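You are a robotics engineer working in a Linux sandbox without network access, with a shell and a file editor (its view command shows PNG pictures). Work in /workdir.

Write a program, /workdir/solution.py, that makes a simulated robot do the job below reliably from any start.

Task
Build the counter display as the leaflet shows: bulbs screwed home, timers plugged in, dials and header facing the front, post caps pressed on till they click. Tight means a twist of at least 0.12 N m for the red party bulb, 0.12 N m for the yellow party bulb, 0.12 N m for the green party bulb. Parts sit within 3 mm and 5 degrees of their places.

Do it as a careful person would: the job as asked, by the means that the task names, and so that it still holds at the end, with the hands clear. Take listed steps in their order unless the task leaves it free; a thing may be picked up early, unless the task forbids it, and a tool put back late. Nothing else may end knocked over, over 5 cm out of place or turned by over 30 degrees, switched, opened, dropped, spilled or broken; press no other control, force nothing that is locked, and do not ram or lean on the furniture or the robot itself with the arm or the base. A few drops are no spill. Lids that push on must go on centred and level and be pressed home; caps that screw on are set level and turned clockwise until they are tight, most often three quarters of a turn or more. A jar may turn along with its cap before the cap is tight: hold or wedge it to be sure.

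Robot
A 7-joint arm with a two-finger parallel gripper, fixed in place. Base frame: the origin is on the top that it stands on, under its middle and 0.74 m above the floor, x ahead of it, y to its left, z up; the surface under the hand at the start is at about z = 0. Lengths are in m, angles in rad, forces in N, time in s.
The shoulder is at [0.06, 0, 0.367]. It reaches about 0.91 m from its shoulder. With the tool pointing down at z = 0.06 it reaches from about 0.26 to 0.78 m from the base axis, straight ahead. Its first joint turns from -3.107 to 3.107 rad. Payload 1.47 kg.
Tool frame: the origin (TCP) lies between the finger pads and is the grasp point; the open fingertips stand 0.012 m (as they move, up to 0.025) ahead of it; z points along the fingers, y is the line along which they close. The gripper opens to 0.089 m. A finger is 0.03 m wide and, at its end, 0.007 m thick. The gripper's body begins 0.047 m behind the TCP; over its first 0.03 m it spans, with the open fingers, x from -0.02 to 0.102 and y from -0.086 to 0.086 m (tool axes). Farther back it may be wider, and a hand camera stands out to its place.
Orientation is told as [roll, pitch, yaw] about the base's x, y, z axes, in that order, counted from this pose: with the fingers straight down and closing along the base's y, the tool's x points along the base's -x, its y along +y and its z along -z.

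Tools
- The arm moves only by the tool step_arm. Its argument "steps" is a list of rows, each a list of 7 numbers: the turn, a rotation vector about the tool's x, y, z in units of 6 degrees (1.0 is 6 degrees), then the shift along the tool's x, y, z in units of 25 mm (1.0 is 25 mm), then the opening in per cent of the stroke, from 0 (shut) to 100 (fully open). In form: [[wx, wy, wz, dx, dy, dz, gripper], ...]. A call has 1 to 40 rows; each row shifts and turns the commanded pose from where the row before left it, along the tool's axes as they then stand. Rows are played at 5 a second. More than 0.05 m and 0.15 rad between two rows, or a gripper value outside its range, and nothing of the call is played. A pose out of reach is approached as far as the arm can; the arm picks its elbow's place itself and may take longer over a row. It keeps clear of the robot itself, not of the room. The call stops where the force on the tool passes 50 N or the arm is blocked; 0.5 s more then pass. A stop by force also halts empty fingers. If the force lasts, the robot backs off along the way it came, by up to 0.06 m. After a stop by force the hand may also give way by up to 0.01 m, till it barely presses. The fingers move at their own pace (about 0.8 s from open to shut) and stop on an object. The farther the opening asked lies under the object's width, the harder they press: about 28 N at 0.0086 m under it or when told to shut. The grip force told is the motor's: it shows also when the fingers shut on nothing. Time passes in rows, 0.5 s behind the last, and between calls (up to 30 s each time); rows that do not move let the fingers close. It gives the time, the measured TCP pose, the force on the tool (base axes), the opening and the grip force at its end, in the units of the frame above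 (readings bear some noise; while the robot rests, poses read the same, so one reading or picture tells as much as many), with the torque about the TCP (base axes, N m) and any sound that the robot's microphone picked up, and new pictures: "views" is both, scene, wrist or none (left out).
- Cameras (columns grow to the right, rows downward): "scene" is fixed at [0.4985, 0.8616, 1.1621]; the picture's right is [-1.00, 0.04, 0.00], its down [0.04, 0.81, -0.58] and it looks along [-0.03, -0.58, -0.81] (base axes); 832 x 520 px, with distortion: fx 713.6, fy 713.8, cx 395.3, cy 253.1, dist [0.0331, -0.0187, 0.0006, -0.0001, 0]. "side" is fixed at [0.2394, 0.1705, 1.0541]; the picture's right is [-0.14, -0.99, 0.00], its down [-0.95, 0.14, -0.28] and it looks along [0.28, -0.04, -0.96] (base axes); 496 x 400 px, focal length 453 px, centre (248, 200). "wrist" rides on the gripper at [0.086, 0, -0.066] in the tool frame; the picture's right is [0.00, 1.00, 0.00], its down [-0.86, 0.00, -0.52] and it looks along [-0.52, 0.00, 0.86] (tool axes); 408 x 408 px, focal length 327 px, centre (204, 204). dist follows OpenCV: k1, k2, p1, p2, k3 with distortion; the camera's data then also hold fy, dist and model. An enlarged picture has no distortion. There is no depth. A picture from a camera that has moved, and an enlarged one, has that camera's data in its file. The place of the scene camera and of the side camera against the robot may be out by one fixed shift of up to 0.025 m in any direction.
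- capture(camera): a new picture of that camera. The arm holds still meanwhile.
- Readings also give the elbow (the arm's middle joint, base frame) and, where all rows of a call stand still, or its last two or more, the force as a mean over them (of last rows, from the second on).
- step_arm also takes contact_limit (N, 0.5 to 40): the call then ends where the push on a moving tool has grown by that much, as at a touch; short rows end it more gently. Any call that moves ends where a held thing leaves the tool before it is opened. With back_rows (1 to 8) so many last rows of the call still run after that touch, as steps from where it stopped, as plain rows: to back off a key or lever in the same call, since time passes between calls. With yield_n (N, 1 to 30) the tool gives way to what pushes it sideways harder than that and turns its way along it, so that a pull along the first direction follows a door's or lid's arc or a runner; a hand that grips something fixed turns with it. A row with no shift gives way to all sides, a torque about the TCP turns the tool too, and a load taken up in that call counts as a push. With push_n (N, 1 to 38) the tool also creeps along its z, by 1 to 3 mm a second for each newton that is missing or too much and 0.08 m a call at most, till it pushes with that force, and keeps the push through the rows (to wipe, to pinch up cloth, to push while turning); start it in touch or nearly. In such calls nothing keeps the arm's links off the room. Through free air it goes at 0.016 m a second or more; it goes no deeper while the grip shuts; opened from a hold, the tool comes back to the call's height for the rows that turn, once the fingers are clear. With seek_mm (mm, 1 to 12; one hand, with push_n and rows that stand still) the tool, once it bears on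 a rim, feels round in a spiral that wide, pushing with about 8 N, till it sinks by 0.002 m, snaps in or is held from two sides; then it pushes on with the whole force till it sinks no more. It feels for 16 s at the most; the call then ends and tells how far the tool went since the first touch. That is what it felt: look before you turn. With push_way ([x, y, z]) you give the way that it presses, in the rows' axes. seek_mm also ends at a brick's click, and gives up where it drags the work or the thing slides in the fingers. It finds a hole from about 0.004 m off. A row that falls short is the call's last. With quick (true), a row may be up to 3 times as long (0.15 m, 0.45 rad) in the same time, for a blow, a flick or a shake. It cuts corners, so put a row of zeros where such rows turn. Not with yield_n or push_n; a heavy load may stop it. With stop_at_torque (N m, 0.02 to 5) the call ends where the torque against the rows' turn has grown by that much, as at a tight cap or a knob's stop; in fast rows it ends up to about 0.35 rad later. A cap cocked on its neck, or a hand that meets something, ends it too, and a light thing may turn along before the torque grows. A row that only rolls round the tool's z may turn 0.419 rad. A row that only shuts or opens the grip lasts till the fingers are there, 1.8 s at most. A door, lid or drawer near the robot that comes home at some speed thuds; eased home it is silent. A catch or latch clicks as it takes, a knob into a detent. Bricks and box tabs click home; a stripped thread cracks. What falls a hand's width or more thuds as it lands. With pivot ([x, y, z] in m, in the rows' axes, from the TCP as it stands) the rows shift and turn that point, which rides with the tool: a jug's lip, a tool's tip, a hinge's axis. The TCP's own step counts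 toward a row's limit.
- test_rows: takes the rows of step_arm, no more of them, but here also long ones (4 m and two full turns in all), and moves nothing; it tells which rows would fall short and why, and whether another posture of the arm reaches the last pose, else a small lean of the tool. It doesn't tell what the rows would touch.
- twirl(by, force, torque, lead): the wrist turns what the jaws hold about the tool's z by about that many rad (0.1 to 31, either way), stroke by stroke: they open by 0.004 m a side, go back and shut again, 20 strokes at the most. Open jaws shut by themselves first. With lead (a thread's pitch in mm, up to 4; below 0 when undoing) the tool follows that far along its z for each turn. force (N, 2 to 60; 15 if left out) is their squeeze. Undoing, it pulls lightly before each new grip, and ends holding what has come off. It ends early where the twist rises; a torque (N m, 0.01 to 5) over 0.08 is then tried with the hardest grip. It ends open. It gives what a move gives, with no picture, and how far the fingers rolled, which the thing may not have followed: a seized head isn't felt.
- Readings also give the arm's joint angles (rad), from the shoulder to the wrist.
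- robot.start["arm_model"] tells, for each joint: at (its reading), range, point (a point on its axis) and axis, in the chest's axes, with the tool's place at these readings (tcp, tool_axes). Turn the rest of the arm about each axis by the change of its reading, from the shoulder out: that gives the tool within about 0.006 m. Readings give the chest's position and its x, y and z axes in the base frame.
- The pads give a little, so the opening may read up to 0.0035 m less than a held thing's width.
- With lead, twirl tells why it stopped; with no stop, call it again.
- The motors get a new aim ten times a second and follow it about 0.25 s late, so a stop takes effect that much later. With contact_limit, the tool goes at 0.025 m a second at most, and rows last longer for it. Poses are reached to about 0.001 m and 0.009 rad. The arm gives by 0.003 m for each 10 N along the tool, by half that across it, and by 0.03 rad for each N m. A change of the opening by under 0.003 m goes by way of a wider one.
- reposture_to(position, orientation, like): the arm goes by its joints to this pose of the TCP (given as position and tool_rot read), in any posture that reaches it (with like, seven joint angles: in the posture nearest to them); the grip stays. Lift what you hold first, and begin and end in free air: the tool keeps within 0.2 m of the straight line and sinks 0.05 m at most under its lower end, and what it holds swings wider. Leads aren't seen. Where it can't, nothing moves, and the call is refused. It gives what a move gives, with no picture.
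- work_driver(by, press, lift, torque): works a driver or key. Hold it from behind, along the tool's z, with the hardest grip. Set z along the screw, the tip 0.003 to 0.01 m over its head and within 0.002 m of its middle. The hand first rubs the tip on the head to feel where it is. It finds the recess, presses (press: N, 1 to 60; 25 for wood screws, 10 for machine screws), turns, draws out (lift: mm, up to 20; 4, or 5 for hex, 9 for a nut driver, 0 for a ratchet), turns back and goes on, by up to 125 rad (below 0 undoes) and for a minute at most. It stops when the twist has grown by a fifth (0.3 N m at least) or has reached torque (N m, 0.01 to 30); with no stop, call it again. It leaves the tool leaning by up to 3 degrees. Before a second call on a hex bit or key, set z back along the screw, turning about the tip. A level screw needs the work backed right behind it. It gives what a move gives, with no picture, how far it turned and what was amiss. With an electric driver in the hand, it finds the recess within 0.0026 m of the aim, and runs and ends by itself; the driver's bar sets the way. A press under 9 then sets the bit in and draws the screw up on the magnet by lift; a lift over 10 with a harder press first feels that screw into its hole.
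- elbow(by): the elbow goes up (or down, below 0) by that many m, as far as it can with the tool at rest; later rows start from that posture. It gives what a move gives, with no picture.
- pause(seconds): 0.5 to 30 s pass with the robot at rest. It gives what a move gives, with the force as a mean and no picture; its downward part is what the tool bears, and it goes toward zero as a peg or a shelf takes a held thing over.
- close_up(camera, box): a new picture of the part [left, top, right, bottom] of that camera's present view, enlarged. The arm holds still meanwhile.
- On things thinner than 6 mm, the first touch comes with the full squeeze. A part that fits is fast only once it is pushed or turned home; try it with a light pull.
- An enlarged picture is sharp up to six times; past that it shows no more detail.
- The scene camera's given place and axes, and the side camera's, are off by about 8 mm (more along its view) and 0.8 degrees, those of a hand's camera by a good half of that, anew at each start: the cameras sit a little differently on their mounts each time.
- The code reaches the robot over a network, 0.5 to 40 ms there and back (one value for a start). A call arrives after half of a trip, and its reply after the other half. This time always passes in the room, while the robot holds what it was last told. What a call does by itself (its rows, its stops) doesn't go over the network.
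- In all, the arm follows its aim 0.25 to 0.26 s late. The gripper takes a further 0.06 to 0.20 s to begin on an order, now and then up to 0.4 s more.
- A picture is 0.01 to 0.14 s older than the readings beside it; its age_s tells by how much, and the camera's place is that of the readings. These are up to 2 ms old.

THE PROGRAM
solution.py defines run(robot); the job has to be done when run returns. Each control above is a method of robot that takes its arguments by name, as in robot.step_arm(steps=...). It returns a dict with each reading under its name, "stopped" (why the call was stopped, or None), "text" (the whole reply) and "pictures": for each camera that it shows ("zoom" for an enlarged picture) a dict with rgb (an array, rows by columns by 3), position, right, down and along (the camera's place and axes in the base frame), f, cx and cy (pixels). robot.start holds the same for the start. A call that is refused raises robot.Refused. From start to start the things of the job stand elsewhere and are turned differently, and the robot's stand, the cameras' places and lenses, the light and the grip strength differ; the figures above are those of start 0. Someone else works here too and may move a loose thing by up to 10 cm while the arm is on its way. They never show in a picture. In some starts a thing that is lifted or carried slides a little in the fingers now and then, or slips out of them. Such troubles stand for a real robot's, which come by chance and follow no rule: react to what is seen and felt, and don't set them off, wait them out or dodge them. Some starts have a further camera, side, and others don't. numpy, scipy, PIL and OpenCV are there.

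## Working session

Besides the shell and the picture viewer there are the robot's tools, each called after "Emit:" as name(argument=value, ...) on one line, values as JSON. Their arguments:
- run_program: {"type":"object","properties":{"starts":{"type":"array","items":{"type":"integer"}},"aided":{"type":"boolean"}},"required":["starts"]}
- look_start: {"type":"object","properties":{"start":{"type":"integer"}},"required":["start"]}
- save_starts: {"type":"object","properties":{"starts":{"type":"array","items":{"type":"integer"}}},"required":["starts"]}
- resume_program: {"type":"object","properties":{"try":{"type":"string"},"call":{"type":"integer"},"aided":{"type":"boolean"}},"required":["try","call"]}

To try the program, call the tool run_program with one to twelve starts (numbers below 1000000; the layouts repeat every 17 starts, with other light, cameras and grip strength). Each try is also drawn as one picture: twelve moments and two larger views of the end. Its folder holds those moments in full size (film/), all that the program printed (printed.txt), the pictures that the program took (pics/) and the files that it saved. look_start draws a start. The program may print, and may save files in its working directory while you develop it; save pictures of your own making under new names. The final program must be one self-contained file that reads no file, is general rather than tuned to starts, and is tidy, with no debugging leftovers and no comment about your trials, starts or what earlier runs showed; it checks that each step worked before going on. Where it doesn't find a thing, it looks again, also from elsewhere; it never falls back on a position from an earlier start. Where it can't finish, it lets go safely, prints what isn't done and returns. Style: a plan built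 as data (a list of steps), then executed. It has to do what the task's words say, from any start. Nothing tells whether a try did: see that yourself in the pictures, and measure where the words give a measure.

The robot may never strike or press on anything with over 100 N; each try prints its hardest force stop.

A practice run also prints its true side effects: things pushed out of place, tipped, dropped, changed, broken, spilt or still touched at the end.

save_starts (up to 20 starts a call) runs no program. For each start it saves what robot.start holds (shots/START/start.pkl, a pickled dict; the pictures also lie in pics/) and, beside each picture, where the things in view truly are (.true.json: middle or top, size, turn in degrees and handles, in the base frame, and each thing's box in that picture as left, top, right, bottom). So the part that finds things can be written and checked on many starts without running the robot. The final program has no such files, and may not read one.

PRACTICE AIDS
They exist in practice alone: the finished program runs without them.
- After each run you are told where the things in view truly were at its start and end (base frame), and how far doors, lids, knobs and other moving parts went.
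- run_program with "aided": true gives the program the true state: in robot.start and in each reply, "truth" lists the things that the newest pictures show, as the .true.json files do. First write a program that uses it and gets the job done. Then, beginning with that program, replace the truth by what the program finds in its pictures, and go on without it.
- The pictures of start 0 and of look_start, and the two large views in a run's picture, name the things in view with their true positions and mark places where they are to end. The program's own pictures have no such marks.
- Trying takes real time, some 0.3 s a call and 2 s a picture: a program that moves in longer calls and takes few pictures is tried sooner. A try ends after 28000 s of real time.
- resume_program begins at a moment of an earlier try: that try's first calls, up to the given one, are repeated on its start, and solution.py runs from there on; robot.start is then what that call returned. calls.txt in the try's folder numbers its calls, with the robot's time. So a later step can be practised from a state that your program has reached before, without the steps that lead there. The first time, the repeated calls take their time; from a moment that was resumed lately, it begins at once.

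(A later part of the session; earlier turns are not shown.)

View /tmp/m.png

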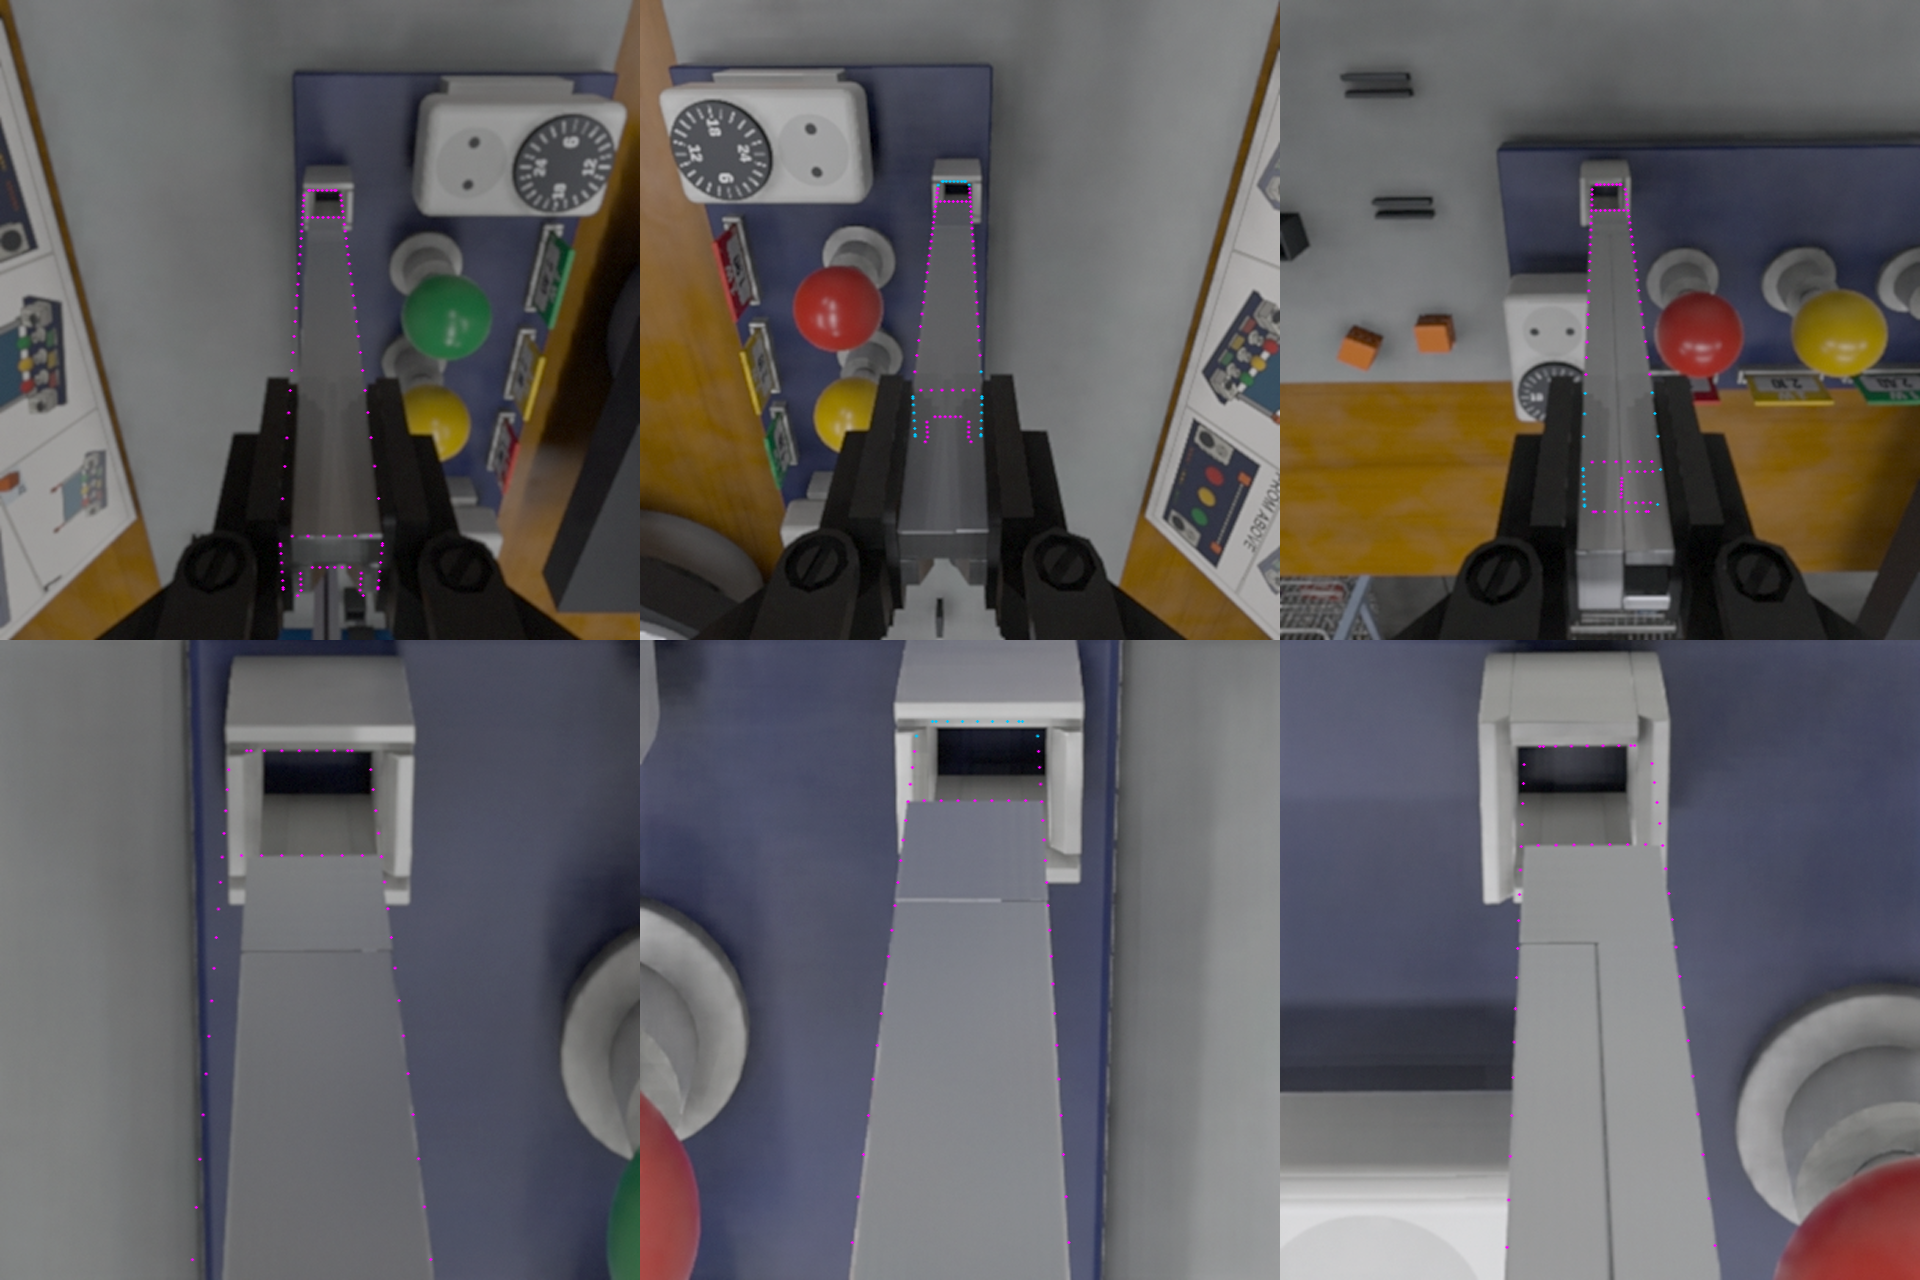

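```bash
cd /workdir && diff -r dev/bak/src_043 dev/src; wc -l dev/src/*.py
```

```text
diff -r dev/bak/src_043/10_kin.py dev/src/10_kin.py
91c91
<          block((0.06, 0, 0.23), (0, 0, 0.13), 0.06)]
---
>          block((0.06, 0, 0.23), (0, 0, 0.13), 0.06), block((0, 0, 0), (0, 0, 0), 0.11)]
diff -r dev/bak/src_043/50_parts.py dev/src/50_parts.py
89c89
<     return sum((pinches(at, np.arange(12) * 30 * DEG, 0.045, 0.056, both_ways(0, 20), (0.012, 0.007), 3,
---
>     return sum((pinches(at, np.arange(12) * 30 * DEG, 0.045, 0.056, both_ways(0, 18, 33), (0.012, 0.007), 3,
318,320c318,320
<         seam = frame(0.035 * Z, 0.008, 0.008, BRIGHT, 4, 0.2)
<         seam = seam[seam[:, 6:9] @ unit(eye - 0.035 * Z) > 0.3]
<         shape.append(edges(seam[:, :3], seam[:, 3:6], -Z, BRIGHT, 1))
---
>         seams = np.vstack([frame(z * Z, 0.008, 0.008, BRIGHT, 7, 0.12) for z in (0, 0.035)])
>         seams = seams[seams[:, 6:9] @ unit(eye - 0.035 * Z) > 0.2]
>         shape.append(edges(seams[:, :3], seams[:, 3:6], -Z, BRIGHT, 1))
diff -r dev/bak/src_043/70_eyes.py dev/src/70_eyes.py
343c343
<         """Whether some views show the part near a point.
---
>         """Whether some views, each of which may be a little off, show the part near a point.
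355c355,357
<             if is_sound(result, 0.78 if len(views) < 3 else 0.62) and self.is_possible(part, T):
---
>             result.count = max(result.count, sum(fit_pose([view], kind.outline, T, 0.001, 1e-4, CLOSING_IN[2:])[1].count
>                                                  for view in views))
>             if is_sound(result, 0.8 if len(views) < 3 else 0.59) and self.is_possible(part, T):
    95 dev/src/00_head.py
   171 dev/src/10_kin.py
   120 dev/src/20_arm.py
   281 dev/src/30_vision.py
   109 dev/src/40_kit.py
   403 dev/src/50_parts.py
   205 dev/src/60_cell.py
   488 dev/src/70_eyes.py
   498 dev/src/80_build.py
    51 dev/src/90_main.py
  2421 total
```

```bash
cd /workdir && cat dev/src/70_eyes.py
```

```text
# ---------------------------------------------------------------- looking with the hand camera

CLOSING_IN = (0.003, 0.002, 0.0012, 0.0007, 0.0005)


def is_sound(result, support=0.5):
    return result.support > support and result.count >= 20


def settle(views, kind, guess, slide):
    """The pose of a part that lies near the guess and in the same way, and the fit."""
    pivot, play, along = guess @ pose(kind.anchor), kind.play, 0.01
    if tilt_of(guess) > 0.3:
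        pivot, play = pose(pivot[:3, 3]), (1e-4, 1e-4, 1e-4, 0.2)
    elif isinstance(kind, Card) and abs(unit(apply(inv(pivot), views[0].pose[:3, 3]))[1]) < 0.25:
        along = 0.0002
    return fit_pose(views, kind.outline, guess, (along, 0.01, play[0]), play[1:], CLOSING_IN, slide, pivot)


def recognise(views, kind, guesses, refine, trust=1.15):
    """Refines the guesses, trusting the later ones less; gives the best pose and its fit, or None."""
    best, least = None, 0
    for found, result in map(refine, guesses):
        if is_sound(result) and result.merit > least and all(kind.faces_right(view, found) for view in views):
            best, least = (found, result), trust * result.merit
    return best


def likeness(view, kind, T, reach):
    """A quick measure of how well the part shows within reach of T."""
    seen = inv(view.pose) @ T
    shape = kind.outline(inv(seen)[:3, 3])[::2]
    shape = shape[view.sees(apply(T, shape[:, :3]))]
    if len(shape) < 10:
        return -1
    scale = view.focal[0] / apply(seen, kind.anchor)[2]
    return best_shift(view, shape, *edge_pixels(view, shape, seen), reach * scale, 8)[1] * len(shape) ** 0.3


def peaks(view, kind, marks):
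    """The middles of the patches in which the marks of a part crowd, the densest first."""
    scale = view.focal[0] / norm(view.on_level(view.centre, 0.04) - view.pose[:3, 3])
    marks = cv2.GaussianBlur(marks, (0, 0), kind.blur * scale)
    span = scale * norm(np.ptp(kind.balls[:, :3], axis=0))
    pixels = np.stack(np.meshgrid(*map(np.arange, view.size)), -1)
    for _ in range(12):
        top = np.unravel_index(marks.argmax(), marks.shape)
        if marks[top] < 0.04:
            return
        near = norm(pixels - pixels[top], axis=2) < max(0.8 * span, 2 * kind.blur * scale)
        labels = cv2.connectedComponents((near & (marks > 0.4 * marks[top])).astype(np.uint8))[1]
        patch = labels == labels[top]
        yield pixels[patch].mean(0)
        marks[cv2.GaussianBlur(patch.astype(np.float32), (0, 0), kind.blur * scale) > 0.05] = 0


class Sieve:
    """Finds the poses of a part that some views suggest, by rating a great many at once."""
    WAYS, SIGHTS, CHANCE = 16, unit(np.random.default_rng(0).normal(size=(300, 3))), np.random.default_rng(1)

    def __init__(self, kind, views, weights):
        self.kind, self.views = kind, views
        shapes = [kind.outline(kind.anchor + 0.25 * sight) for sight in self.SIGHTS]
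        self.sizes = np.array([len(shape) for shape in shapes]) ** 0.3
        shapes = np.array([shape[np.linspace(0, len(shape) - 1, 40).astype(int)] for shape in shapes], np.float32)
        self.points = shapes[..., :3] - kind.anchor.astype(np.float32)
        planes = np.cross(self.points - 0.25 * self.SIGHTS[:, None], shapes[..., 3:6])
        self.tangents = shapes[..., 3:6] * np.sign((planes * shapes[..., 6:9]).sum(-1, keepdims=True), dtype=np.float32)
        mixes, sorts = np.unique(shapes[..., 9:].reshape(-1, 4), axis=0, return_inverse=True)
        self.layers = self.WAYS * sorts.reshape(shapes.shape[:2])
        self.traces = [np.dstack([self.trace(view, mix[:3], mix[3]) for mix in mixes]) * weight[..., None]
                       for view, weight in zip(views, weights)]

    def trace(self, view, mix, either):
        """For each pixel and each outward direction: how clearly an edge of that sort shows."""
        rgb = cv2.GaussianBlur(view.rgb, (0, 0), 1.0)
        down, right = np.gradient(rgb @ mix) / (12 + rgb.mean(-1))
        angles = np.linspace(0, 2 * np.pi, self.WAYS, endpoint=False, dtype=np.float32)
        fall = -right[..., None] * np.cos(angles) - down[..., None] * np.sin(angles)
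        aslant = np.abs(np.roll(fall, self.WAYS // 4, axis=2))
        return np.sqrt(ramp((np.abs(fall) if either else fall) - 1.5 * aslant, 0.004, 0.06))

    @staticmethod
    def spread(trace, reach):
        """Lets each edge count within a reach, in pixels, but only as far as it stands out from its surroundings."""
        size = int(2 * reach) | 1
        near = cv2.blur(cv2.dilate(trace, np.ones((size, size))), (size, size))
        return near - cv2.blur(near, (6 * size, 6 * size))

    def rate(self, maps, rotations, places):
        """How well the part shows in each of these rotations, with its anchor at these places."""
        scores = 0
        for view, layers in zip(self.views, maps):
            sights = (np.einsum('ni,nij->nj', view.pose[:3, 3] - places, rotations) @ self.SIGHTS.T).argmax(1)
            turned = (rotations.transpose(0, 2, 1) @ view.pose[:3, :3]).astype(np.float32)
            points = self.points[sights] @ turned + apply(inv(view.pose), places)[:, None].astype(np.float32)
            (x, y, z), (u, v, w) = np.moveaxis(points, 2, 0), np.moveaxis(self.tangents[sights] @ turned, 2, 0)
            ways = np.rint(np.arctan2(z * u - x * w, y * w - z * v) * (self.WAYS / 2 / np.pi)).astype(int) % self.WAYS
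            column, row = (np.clip(across / z * float(focal) + float(middle) + 0.5, 0, size - 1).astype(int)
                           for across, focal, middle, size in zip((x, y), view.focal, view.centre, view.size))
            scores = scores + layers[row, column, self.layers[sights] + ways].mean(1) * self.sizes[sights]
        return scores

    def scatter(self, centre, level, count):
        """Random poses round a point: a quarter rest on the level, the rest are turned any way, on it or above."""
        kind, chance = self.kind, self.CHANCE
        rests = np.array([rest[:3, :3] for _, rest in kind.rests])[chance.integers(len(kind.rests), size=count)]
        rests = Rotation.from_rotvec(chance.uniform(0, 2 * np.pi, (count, 1)) * Z).as_matrix() @ rests
        leaning = np.arange(count) % 4 > 0
        rotations = np.where(leaning[:, None, None], Rotation.random(count, chance).as_matrix(), rests)
        heights = np.max([np.abs(rotations[:, 2]) @ half + rounding - rotations[:, 2] @ (B[:3, 3] - kind.anchor)
                          for B, half, rounding in kind.blocks], axis=0)
        return rotations, np.c_[centre[:2] + 1.3 * kind.blur * chance.normal(size=(count, 2)),
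                                level + heights + leaning * chance.uniform(0, 0.04, count)]

    def guesses(self, centre, level):
        """The likeliest poses round a point; ever fewer of them climb on ever sharper maps."""
        kind, chance = self.kind, self.CHANCE
        rotations, places = self.scatter(centre, level, 150000)
        lever = np.ptp(kind.balls[:, :3], axis=0).max() / 2 + 0.01
        for tolerance, count, rounds in ((0.004, 1500, 60), (0.002, 250, 120), (0.001, 60, 160)):
            maps = [self.spread(trace, tolerance * view.focal[0] / norm(centre - view.pose[:3, 3]))
                    for view, trace in zip(self.views, self.traces)]
            scores = np.concatenate([self.rate(maps, rotations[i:i + 2000], places[i:i + 2000])
                                     for i in range(0, len(places), 2000)])
            best = np.argsort(-scores)[:count]
            rotations, places, scores = rotations[best], places[best], scores[best]
            for _ in range(rounds):
                turn, shift = chance.normal(size=(2, count, 3)) * tolerance * chance.uniform(0.2, 2, (count, 1))
                turned, shifted = Rotation.from_rotvec(turn / lever).as_matrix() @ rotations, places + shift
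                rating = self.rate(maps, turned, shifted)
                better = rating > scores
                rotations[better], places[better], scores[better] = turned[better], shifted[better], rating[better]
        found = []
        for i in np.argsort(-scores):
            T = pose(places[i], Rotation.from_matrix(rotations[i]).as_rotvec()) @ pose(-kind.anchor)
            if not any(is_near(kind.nearest(T, other), other, 0.005, 12 * DEG) for other in found):
                found.append(T)
        return found[:5]


def make_out(views, kind, guesses):
    """The pose near one of the guesses that the views bear out best, and the fit; or None."""
    def refine(guess):
        return fit_pose(views, kind.outline, guess, 0.01, 0.2, CLOSING_IN, pivot=guess @ pose(kind.anchor))

    best, _ = max(map(refine, guesses), key=lambda pair: pair[1].merit)
    return recognise(views, kind, best @ np.array(kind.lookalike), refine, 1.0)


class Eyes:
    """Finds the kit and its parts, and sees how a part lies in the hand."""

    def __init__(self, cell):
        self.cell, self.arm = cell, cell.arm
        self.mount, self.balance = np.eye(4), 1.0
        self.blemishes = []

    def view(self, box=None):
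        view = View(self.arm.picture(box), self.mount, self.balance)
        view.fingers = moved(self.arm.tool, finger_blocks(self.arm.gap))
        if self.cell.held:
            self.cell.held.pose = self.arm.tool @ self.cell.hold
        return view

    def focus(self, view, part=None):
        """Sets what may hide a part, or else the plinth, in this view."""
        cell = self.cell
        view.screens = view.fingers + cell.part_blocks(part)
        if part:
            view.screens += moved(cell.kit, PLINTH) + moved(cell.board, BOARD[1:])
        return view

    def viewpoints(self, point, distance, sides, slant, part, margin):
        """The few best poses of the tool for a view of a point."""
        cell = self.cell
        aim = apply(CAMERA_IN_TOOL, distance * unit(np.array((0, -0.08, 1))))
        ways = np.array(list(itertools.product(np.arange(12) * 30 * DEG, np.array((-20, -5, 10, 25)) * DEG)))
        poses = np.array([hand_pose(point, *way) @ pose(-aim) for way in ways])
        costs = cell.rate(poses[:, None], self.arm.balls(), cell.blocks(), margin)
        costs += 2 * np.abs(27 * DEG - ways[:, 1] - slant)
        if sides is not None:
            costs += 1.5 * np.abs(wrap(ways[:, :1] - sides)).min(1)
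        if part:
            spots = apply(part.pose, part.kind.balls[:, :3])
            costs += [3 * screened(eye, spots, cell.blocks(part)).mean() for eye in (poses @ CAMERA_IN_TOOL)[:, :3, 3]]
        return [poses[i] for i in np.argsort(costs)[:4] if np.isfinite(costs[i])]

    def look_at(self, point, distance, sides=None, slant=20 * DEG, part=None, margin=0.015):
        """A view of a point, if it can be had from that distance, one of those azimuths and at that slant."""
        for farther in (0, 0.06, 0.13, 0.22):
            for goal in self.viewpoints(point, distance + farther, sides, slant, part, margin):
                try:
                    self.cell.travel(goal)
                    return self.view()
                except Lost:
                    raise
                except Trouble:
                    continue
        raise Trouble('there is no place to look from')

    def glance(self):
        """The kit's rough pose from the fixed cameras; the arm makes way for them if it has to."""
        arm = self.arm
        cameras = [name for name in ('scene', 'side') if name in arm.robot.start['pictures']]
        for swing in (0, 0.9, -0.9, 0.01):
            if swing:
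                self.cell.travel(hand_pose((0.06 + 0.33 * np.cos(swing), 0.33 * np.sin(swing), 0.42), swing))
            for name in cameras + ['wrist']:
                kit = find_plinth(View(arm.robot.capture(camera=name)['pictures'][name]))
                if kit is not None:
                    yield kit

    def survey(self, homes):
        """Finds the kit, measures the hand camera's mount on the plinth, and looks where the parts are."""
        cell = self.cell
        for kit in self.glance():
            self.lay_out(kit, homes)
            first = self.look_at(apply(kit, 0.05 * Z), 0.38, slant=10 * DEG, margin=0.06)
            kit = find_plinth(first)
            if kit is not None:
                break
        else:
            raise Trouble('the plinth is not to be seen')
        self.lay_out(kit, homes)
        self.balance = white_balance(first, kit)
        views, heading = [first], azimuth(kit[:, 0])
        for at, distance, side, slant in (((0.27, 0.07, 0.05), 0.34, 180, 15), ((0.13, 0, 0.06), 0.17, 90, 30),
                                          ((0, -0.01, 0.06), 0.19, 200, 30), ((-0.13, 0, 0.06), 0.17, 0, 30),
                                          ((-0.27, 0.07, 0.08), 0.36, 0, 20)):
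            views.append(self.look_at(apply(cell.kit, at), distance, heading + side * DEG, slant * DEG, margin=0.03))
            self.align(views)
        if self.align(views).support < 0.5:
            raise Trouble('the pictures of the plinth do not agree')
        self.lay_out(cell.kit, homes)
        overviews = [views[1] if apply(inv(cell.kit), part.place)[0] > 0 else views[-1] for part in cell.parts]
        for part, view in zip(cell.parts, overviews):
            self.track(part, view)
        for part, view in zip(cell.parts, overviews):
            if not part.seen:
                self.search(part, view)
        if all(part.seen for part in cell.parts):
            self.blemishes = [(view, cv2.dilate(self.marks(view), np.ones((5, 5)))) for view in views[:2] + views[-1:]]

    def lay_out(self, kit, homes):
        self.cell.kit = self.cell.board = kit
        self.cell.parts = [Part(kind, kit @ home) for kind, home in homes]

    def align(self, views):
        """Refines the kit's pose and the camera's mount on all views so far."""
        for view in views:
            self.focus(view)
        self.cell.kit, self.mount, result = calibrate(
            views, self.cell.kit, self.mount, (0.01, 0.01, 1e-5, 1e-5, 1e-5, 0.03), (0.005,) * 3 + (0.012,) * 3, 0.012)
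        for view in views:
            view.pose = view.given @ self.mount
        return result

    def check_plinth(self, view):
        """Follows the plinth if it has shifted a little; False if it is not where it was."""
        kit, result = fit_pose([self.focus(view)], plinth_outline, self.cell.kit, (0.002, 0.002, 1e-6),
                               (1e-6, 1e-6, 0.003), (0.003, 0.0015, 0.0008, 0.0005))
        if result.support > 0.5 and result.count > 40:
            self.cell.move_kit(kit)
        return result.support > 0.5 or result.tried < 40

    def refind_plinth(self):
        cell = self.cell
        for side in np.arange(3) * 120 * DEG:
            view = self.focus(self.look_at(apply(cell.kit, 0.05 * Z), 0.34, side, 10 * DEG, margin=0.04))
            fits = [fit_pose([view], plinth_outline, guess, (0.01, 0.01, 1e-6), (1e-6, 1e-6, 0.05),
                             (0.005, 0.003, 0.002, 0.001, 0.0006), 0.02) for guess in [cell.kit] + plinth_guesses(view)]
            kit, result = max(fits, key=lambda pair: pair[1].merit)
            if result.support > 0.55 and result.count > 40:
                return cell.move_kit(kit)
        raise Trouble('the plinth is not to be seen')

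    def track(self, part, view):
        """Whether a view shows the part about where it was; its pose is then brought up to date."""
        kind, views = part.kind, [self.focus(view, part)]
        guesses = kind.bedded(part.pose, self.cell.level(part.place)) @ np.array(kind.doubts)
        found = recognise(views, kind, guesses, lambda guess: settle(views, kind, guess, 0.008))
        part.seen = (bool(found) and is_sound(found[1], 0.65 if tilt_of(found[0]) < 0.3 else 0.55)
                     and self.is_possible(part, found[0]))
        if part.seen:
            part.pose = found[0]
        return part.seen

    def unclaimed(self, view, part=None):
        """A picture of how likely a stray part is to show at each pixel, given the known things."""
        cell, eye = self.cell, view.pose[:3, 3]
        pixels = np.stack(np.meshgrid(np.arange(1, view.size[0], 3), np.arange(1, view.size[1], 3)), -1)
        points = view.on_level(pixels, -0.003).reshape(-1, 3)

        def shadow(blocks, operation=cv2.MORPH_DILATE):
            mask = screened(eye, points, blocks).reshape(pixels.shape[:2])
            return cv2.morphologyEx(mask.astype(np.uint8), operation, np.ones((4, 4)))

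        known = shadow(view.fingers + STAND + moved(cell.board, BACKDROP[:2]) + cell.part_blocks(part))
        if not (part and part.kind.colour):
            known |= shadow(moved(cell.kit, FITTINGS + ROSES) + moved(cell.board, BOARD[1:] + LABEL))
            for B, half, _ in moved(cell.kit, PLINTH[-1:]) + moved(cell.board, BOARD[:1]):
                known |= shadow([(B, half, 0)], cv2.MORPH_GRADIENT)
                known |= shadow([(raised(B, half[2]), half * (1, 1, 0.01), 0)], cv2.MORPH_GRADIENT)
            for earlier, blemishes in self.blemishes:
                known |= earlier.look_up(blemishes, view.on_level(pixels, BOARD_TOP)) > 0.3
        return cv2.resize((1 - known) * (0.3 + 0.7 * shadow(moved(cell.board, BOARD[:1]))), tuple(view.size))

    def marks(self, view, part=None):
        """A picture of what hints at a stray part: its colour, or else the edges of something grey."""
        if part and part.kind.colour:
            return part.kind.colour.paint(view.rgb) * self.unclaimed(view, part)
        light = np.log(view.rgb.mean(-1) + 15)
        sharp, soft = (np.hypot(*np.gradient(cv2.GaussianBlur(light, (0, 0), size))) for size in (1.0, 4.0))
        grey = cv2.dilate(ramp(view.rgb.min(-1) / (view.rgb.max(-1) + 10), 0.6, 0.7), np.ones((5, 5)))
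        return ramp(sharp - soft, 0.005, 0.015) * grey * self.unclaimed(view, part)

    def study(self, part, centre):
        """Looks from several sides at what lies near a point; True if that is the part, whose pose is then known.

        A cap that lies on its side gets a further look, at one end, to tell its mouth from its top.
        """
        kind, views, pixels = part.kind, [], []
        for side in (0, 120 * DEG, 240 * DEG):
            aim = np.r_[centre[:2], max(centre[2], kind.anchor[2])]
            view = self.focus(self.look_at(aim, 0.19 + kind.anchor[2], side, 30 * DEG), part)
            pixel = next((pixel for pixel in peaks(view, kind, self.marks(view, part))
                          if norm(view.on_level(pixel, centre[2]) - centre) < 0.04 + kind.anchor[2]), None)
            if pixel is not None:
                views, pixels = views + [view], pixels + [pixel]
                centre = meeting(views, pixels, centre)
            if not views:
                return False
            if len(views) > 1 and self.identify(part, views, centre):
                if isinstance(kind, Cap) and abs(part.pose[2, 2]) < 0.6:
                    ends = azimuth(part.pose[:, 2]) + np.array((0, np.pi))
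                    views.append(self.focus(self.look_at(part.place, 0.16, ends, 50 * DEG, part), part))
                    self.identify(part, views, part.place)
                return True
        return False

    def identify(self, part, views, centre):
        """Whether some views, each of which may be a little off, show the part near a point.

        It is only taken to lean if that fits clearly better and there is something to lean on.
        """
        kind = part.kind
        sieve = Sieve(kind, views, [np.float32(0.4 + 0.6 * (self.unclaimed(view, part) > 0.15)) for view in views])
        found = make_out(views, kind, sieve.guesses(centre, self.cell.level(centre)))
        if found:
            level = self.cell.level(apply(found[0], kind.anchor))
            resting = settle(views, kind, kind.bedded(found[0], level, 4), 0.002)
            propped = room(found[0][None], kind.balls, self.cell.props(part, level))[0] < 0.008
            T, result = resting if resting[1].merit > (0.85 if propped else 0.6) * found[1].merit else found
            result.count = max(result.count, sum(fit_pose([view], kind.outline, T, 0.001, 1e-4, CLOSING_IN[2:])[1].count
                                                 for view in views))
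            if is_sound(result, 0.8 if len(views) < 3 else 0.59) and self.is_possible(part, T):
                part.pose, part.seen = kind.bedded(nearest(T, kind.twins, part.pose), level), True
        return part.seen

    def is_possible(self, part, T):
        """Whether a part can be at this pose: near the board, not sunk into anything, and not in another's place."""
        cell, place, balls = self.cell, apply(T, part.kind.anchor), part.kind.balls
        solids = [TABLE] + moved(cell.kit, PLINTH[-1:]) + moved(cell.board, BOARD[:1])
        return (cell.is_near_board(place) and room(T[None], balls, solids)[0] > -0.007
                and all(norm(place - other.place) > 0.012 for other in cell.parts if other.seen and other is not part))

    def spot(self, part, view, tried):
        """Studies the places in a view that hint at a part, but for those already tried; True if it is found."""
        for pixel in itertools.islice(peaks(view, part.kind, self.marks(view, part)), 3):
            point = view.on_level(pixel, 0.035)
            if self.cell.is_near_board(point) and all(norm(point - other) > 0.03 for other in tried):
                tried.append(point)
                if self.study(part, point):
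                    return True
        return False

    def search(self, part, view=None):
        """Looks for a part: in the given view, from round where it was, and then all over the board."""
        cell, tried, part.seen = self.cell, [], False
        near = np.r_[part.place[:2], 0.04]
        stations = sorted((apply(cell.board, (x, y, 0.04)) for y in (0.1, -0.15) for x in (-0.35, 0, 0.35)),
                          key=lambda point: norm(point - near))
        for i, point in enumerate([None] * bool(view) + [near] * 2 + stations):
            with contextlib.suppress(Trouble):
                if point is not None:
                    cell.open_to(STROKE)
                    view = self.look_at(point, 0.28 + part.kind.anchor[2] if point is near else 0.38, 2.2 * i, 15 * DEG)
                if self.track(part, view) or self.spot(part, view, tried):
                    return

    def retrace(self, part, haunts):
        """Looks whether a part that left the fingers right over one of its haunts has dropped into it."""
        fallen = raised(part.pose, self.cell.level(part.place) - part.pose[2, 3])
        for T in haunts:
            if norm((T - fallen)[:2, 3]) < 0.02:
                part.pose = T
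                self.cell.open_to(STROKE)
                if self.track(part, self.look_at(part.place, 0.2 + part.kind.anchor[2], slant=40 * DEG, part=part)):
                    return
        part.pose = fallen

    def face(self, part):
        """Looks at the face of a standing card, since its edge does not show where it is along its length."""
        if tilt_of(part.pose) > 0.3:
            return
        kind, believed = part.kind, part.pose
        view = self.look_at(part.place, 0.16 + 2.5 * kind.anchor[2], azimuth(believed[:, 0]) + FACES, 40 * DEG, part)
        if not self.track(part, view):
            part.pose = max((believed @ pose(share * kind.HALF * X) for share in np.linspace(-1, 1, 25)),
                            key=lambda T: likeness(view, kind, T, 0.006))
        if not (part.seen or self.track(part, view)):
            part.pose = believed
            self.search(part, view)

    def review(self, point):
        """Looks whether the loose parts round a point are still where they were."""
        self.cell.open_to(STROKE)
        view = self.look_at(point, 0.3)
        near = [part for part in self.cell.parts if not part.fitted and norm(part.place - point) < 0.13]
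        for part in [part for part in near if not self.track(part, view)]:
            self.search(part, view)

    def check_hold(self, view, rolls):
        """Measures how the part lies between the pads, where it can slide down and turn."""
        cell, part, tool = self.cell, self.cell.held, self.arm.tool
        kind, seen, view = part.kind, inv(self.arm.camera @ self.mount), self.focus(view, part)
        plumb = pose(0.012 * Z, np.arctan2(-tool[2, 0], -tool[2, 2]) * Y)
        free = (0.002 * kind.sway, 0.0002, 0.003, 0.001 + 0.2 * max(rolls), kind.sway / 8, 0.001)

        def shifted(hold, values):
            return plumb @ nudge(values) @ inv(plumb) @ hold

        def measure(views, hold, reaches, slide=0.0):
            result = fit([(self.focus(each, part), kind.outline, lambda values: seen @ shifted(hold, values))
                          for each in views], free, reaches, slide)
            return shifted(hold, result.values), result

        def rating(pair):
            change = inv(plumb) @ pair[0] @ inv(cell.hold) @ plumb
            across, _, down = change[:3, 3]
            doubt = 25 * (abs(across) + max(-down, 0)) + 4 * abs(down) + 0.5 * norm(turn_of(change))
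            return pair[1].merit * pair[1].support * (1 - doubt)

        trials = [shifted(cell.hold, (0, 0, slide, roll, swing, 0)) for roll in rolls
                  for slide in (0, 0.006, 0.012, 0.018) for swing in np.linspace(-kind.sway, kind.sway, 17)]
        trials.sort(key=lambda trial: -likeness(view, kind, tool @ trial, 0.004))
        fits = ([measure([view], cell.hold, (0.0012, 0.0012, 0.0007))]
                + [measure([view], trial, (0.002, 0.0012, 0.0007), 0.004) for trial in trials[:8]])
        hold, result = max(fits, key=rating)
        if is_sound(result):
            points = apply(tool @ hold, kind.outline(inv(seen @ hold)[:3, 3])[:, :3])
            points = points[view.sees(points)]
            rows = view.project(points)[:, 1]
            views = [view, self.view(view.box_around(points[rows < rows.min() + 60], 25))]
            closer, result = max((measure(views, hold, (0.001, 0.0006, 0.0004)) for hold, _ in fits), key=rating)
            cell.carry(part, closer if is_sound(result, 0.4) else hold)

    def shows_home(self, part, goal, views):
        """Whether the views show a part at its goal, to within 3 mm and 5 degrees.  Once fitted, it cannot turn."""
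        kind, views = part.kind, [self.focus(view, part) for view in views]
        goal = nearest(goal, kind.alike + kind.twins, part.pose)
        guesses = [goal] if part.fitted else nearest(goal, kind.misfits, part.pose) @ np.array(kind.misfits)
        found = recognise(views, kind, guesses, lambda guess: fit_pose(
            views, kind.outline, guess, (0.0001, 0.0001, 0.006), kind.wobble, (0.004, *CLOSING_IN)))
        part.seen = bool(found)
        if part.seen:
            part.pose = found[0]
        return part.seen and misplacement(kind, part.pose, goal) < 1

    def inspect(self, part, goal):
        """Looks, from several sides if need be, whether a part is at its goal."""
        kind, views = part.kind, []
        for sides in kind.sights:
            distance = 0.13 + 2 * kind.anchor[2] * (1 + 0.7 * bool(views))
            part.seen = True
            views.append(self.look_at(apply(goal, kind.anchor), distance, azimuth(goal[:, 0]) + sides, 45 * DEG, part))
            if self.shows_home(part, goal, views):
                return True
        return False


def misplacement(kind, T, goal):
    """How far a part is from its place, as a share of what is allowed.  It cannot lie deeper than its seat."""
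    x, y, z = apply(T, kind.anchor) - apply(goal, kind.anchor)
    return max(norm((x, y, max(z, 0))) / 0.003, apart(T, goal)[1] / (5 * DEG))
```

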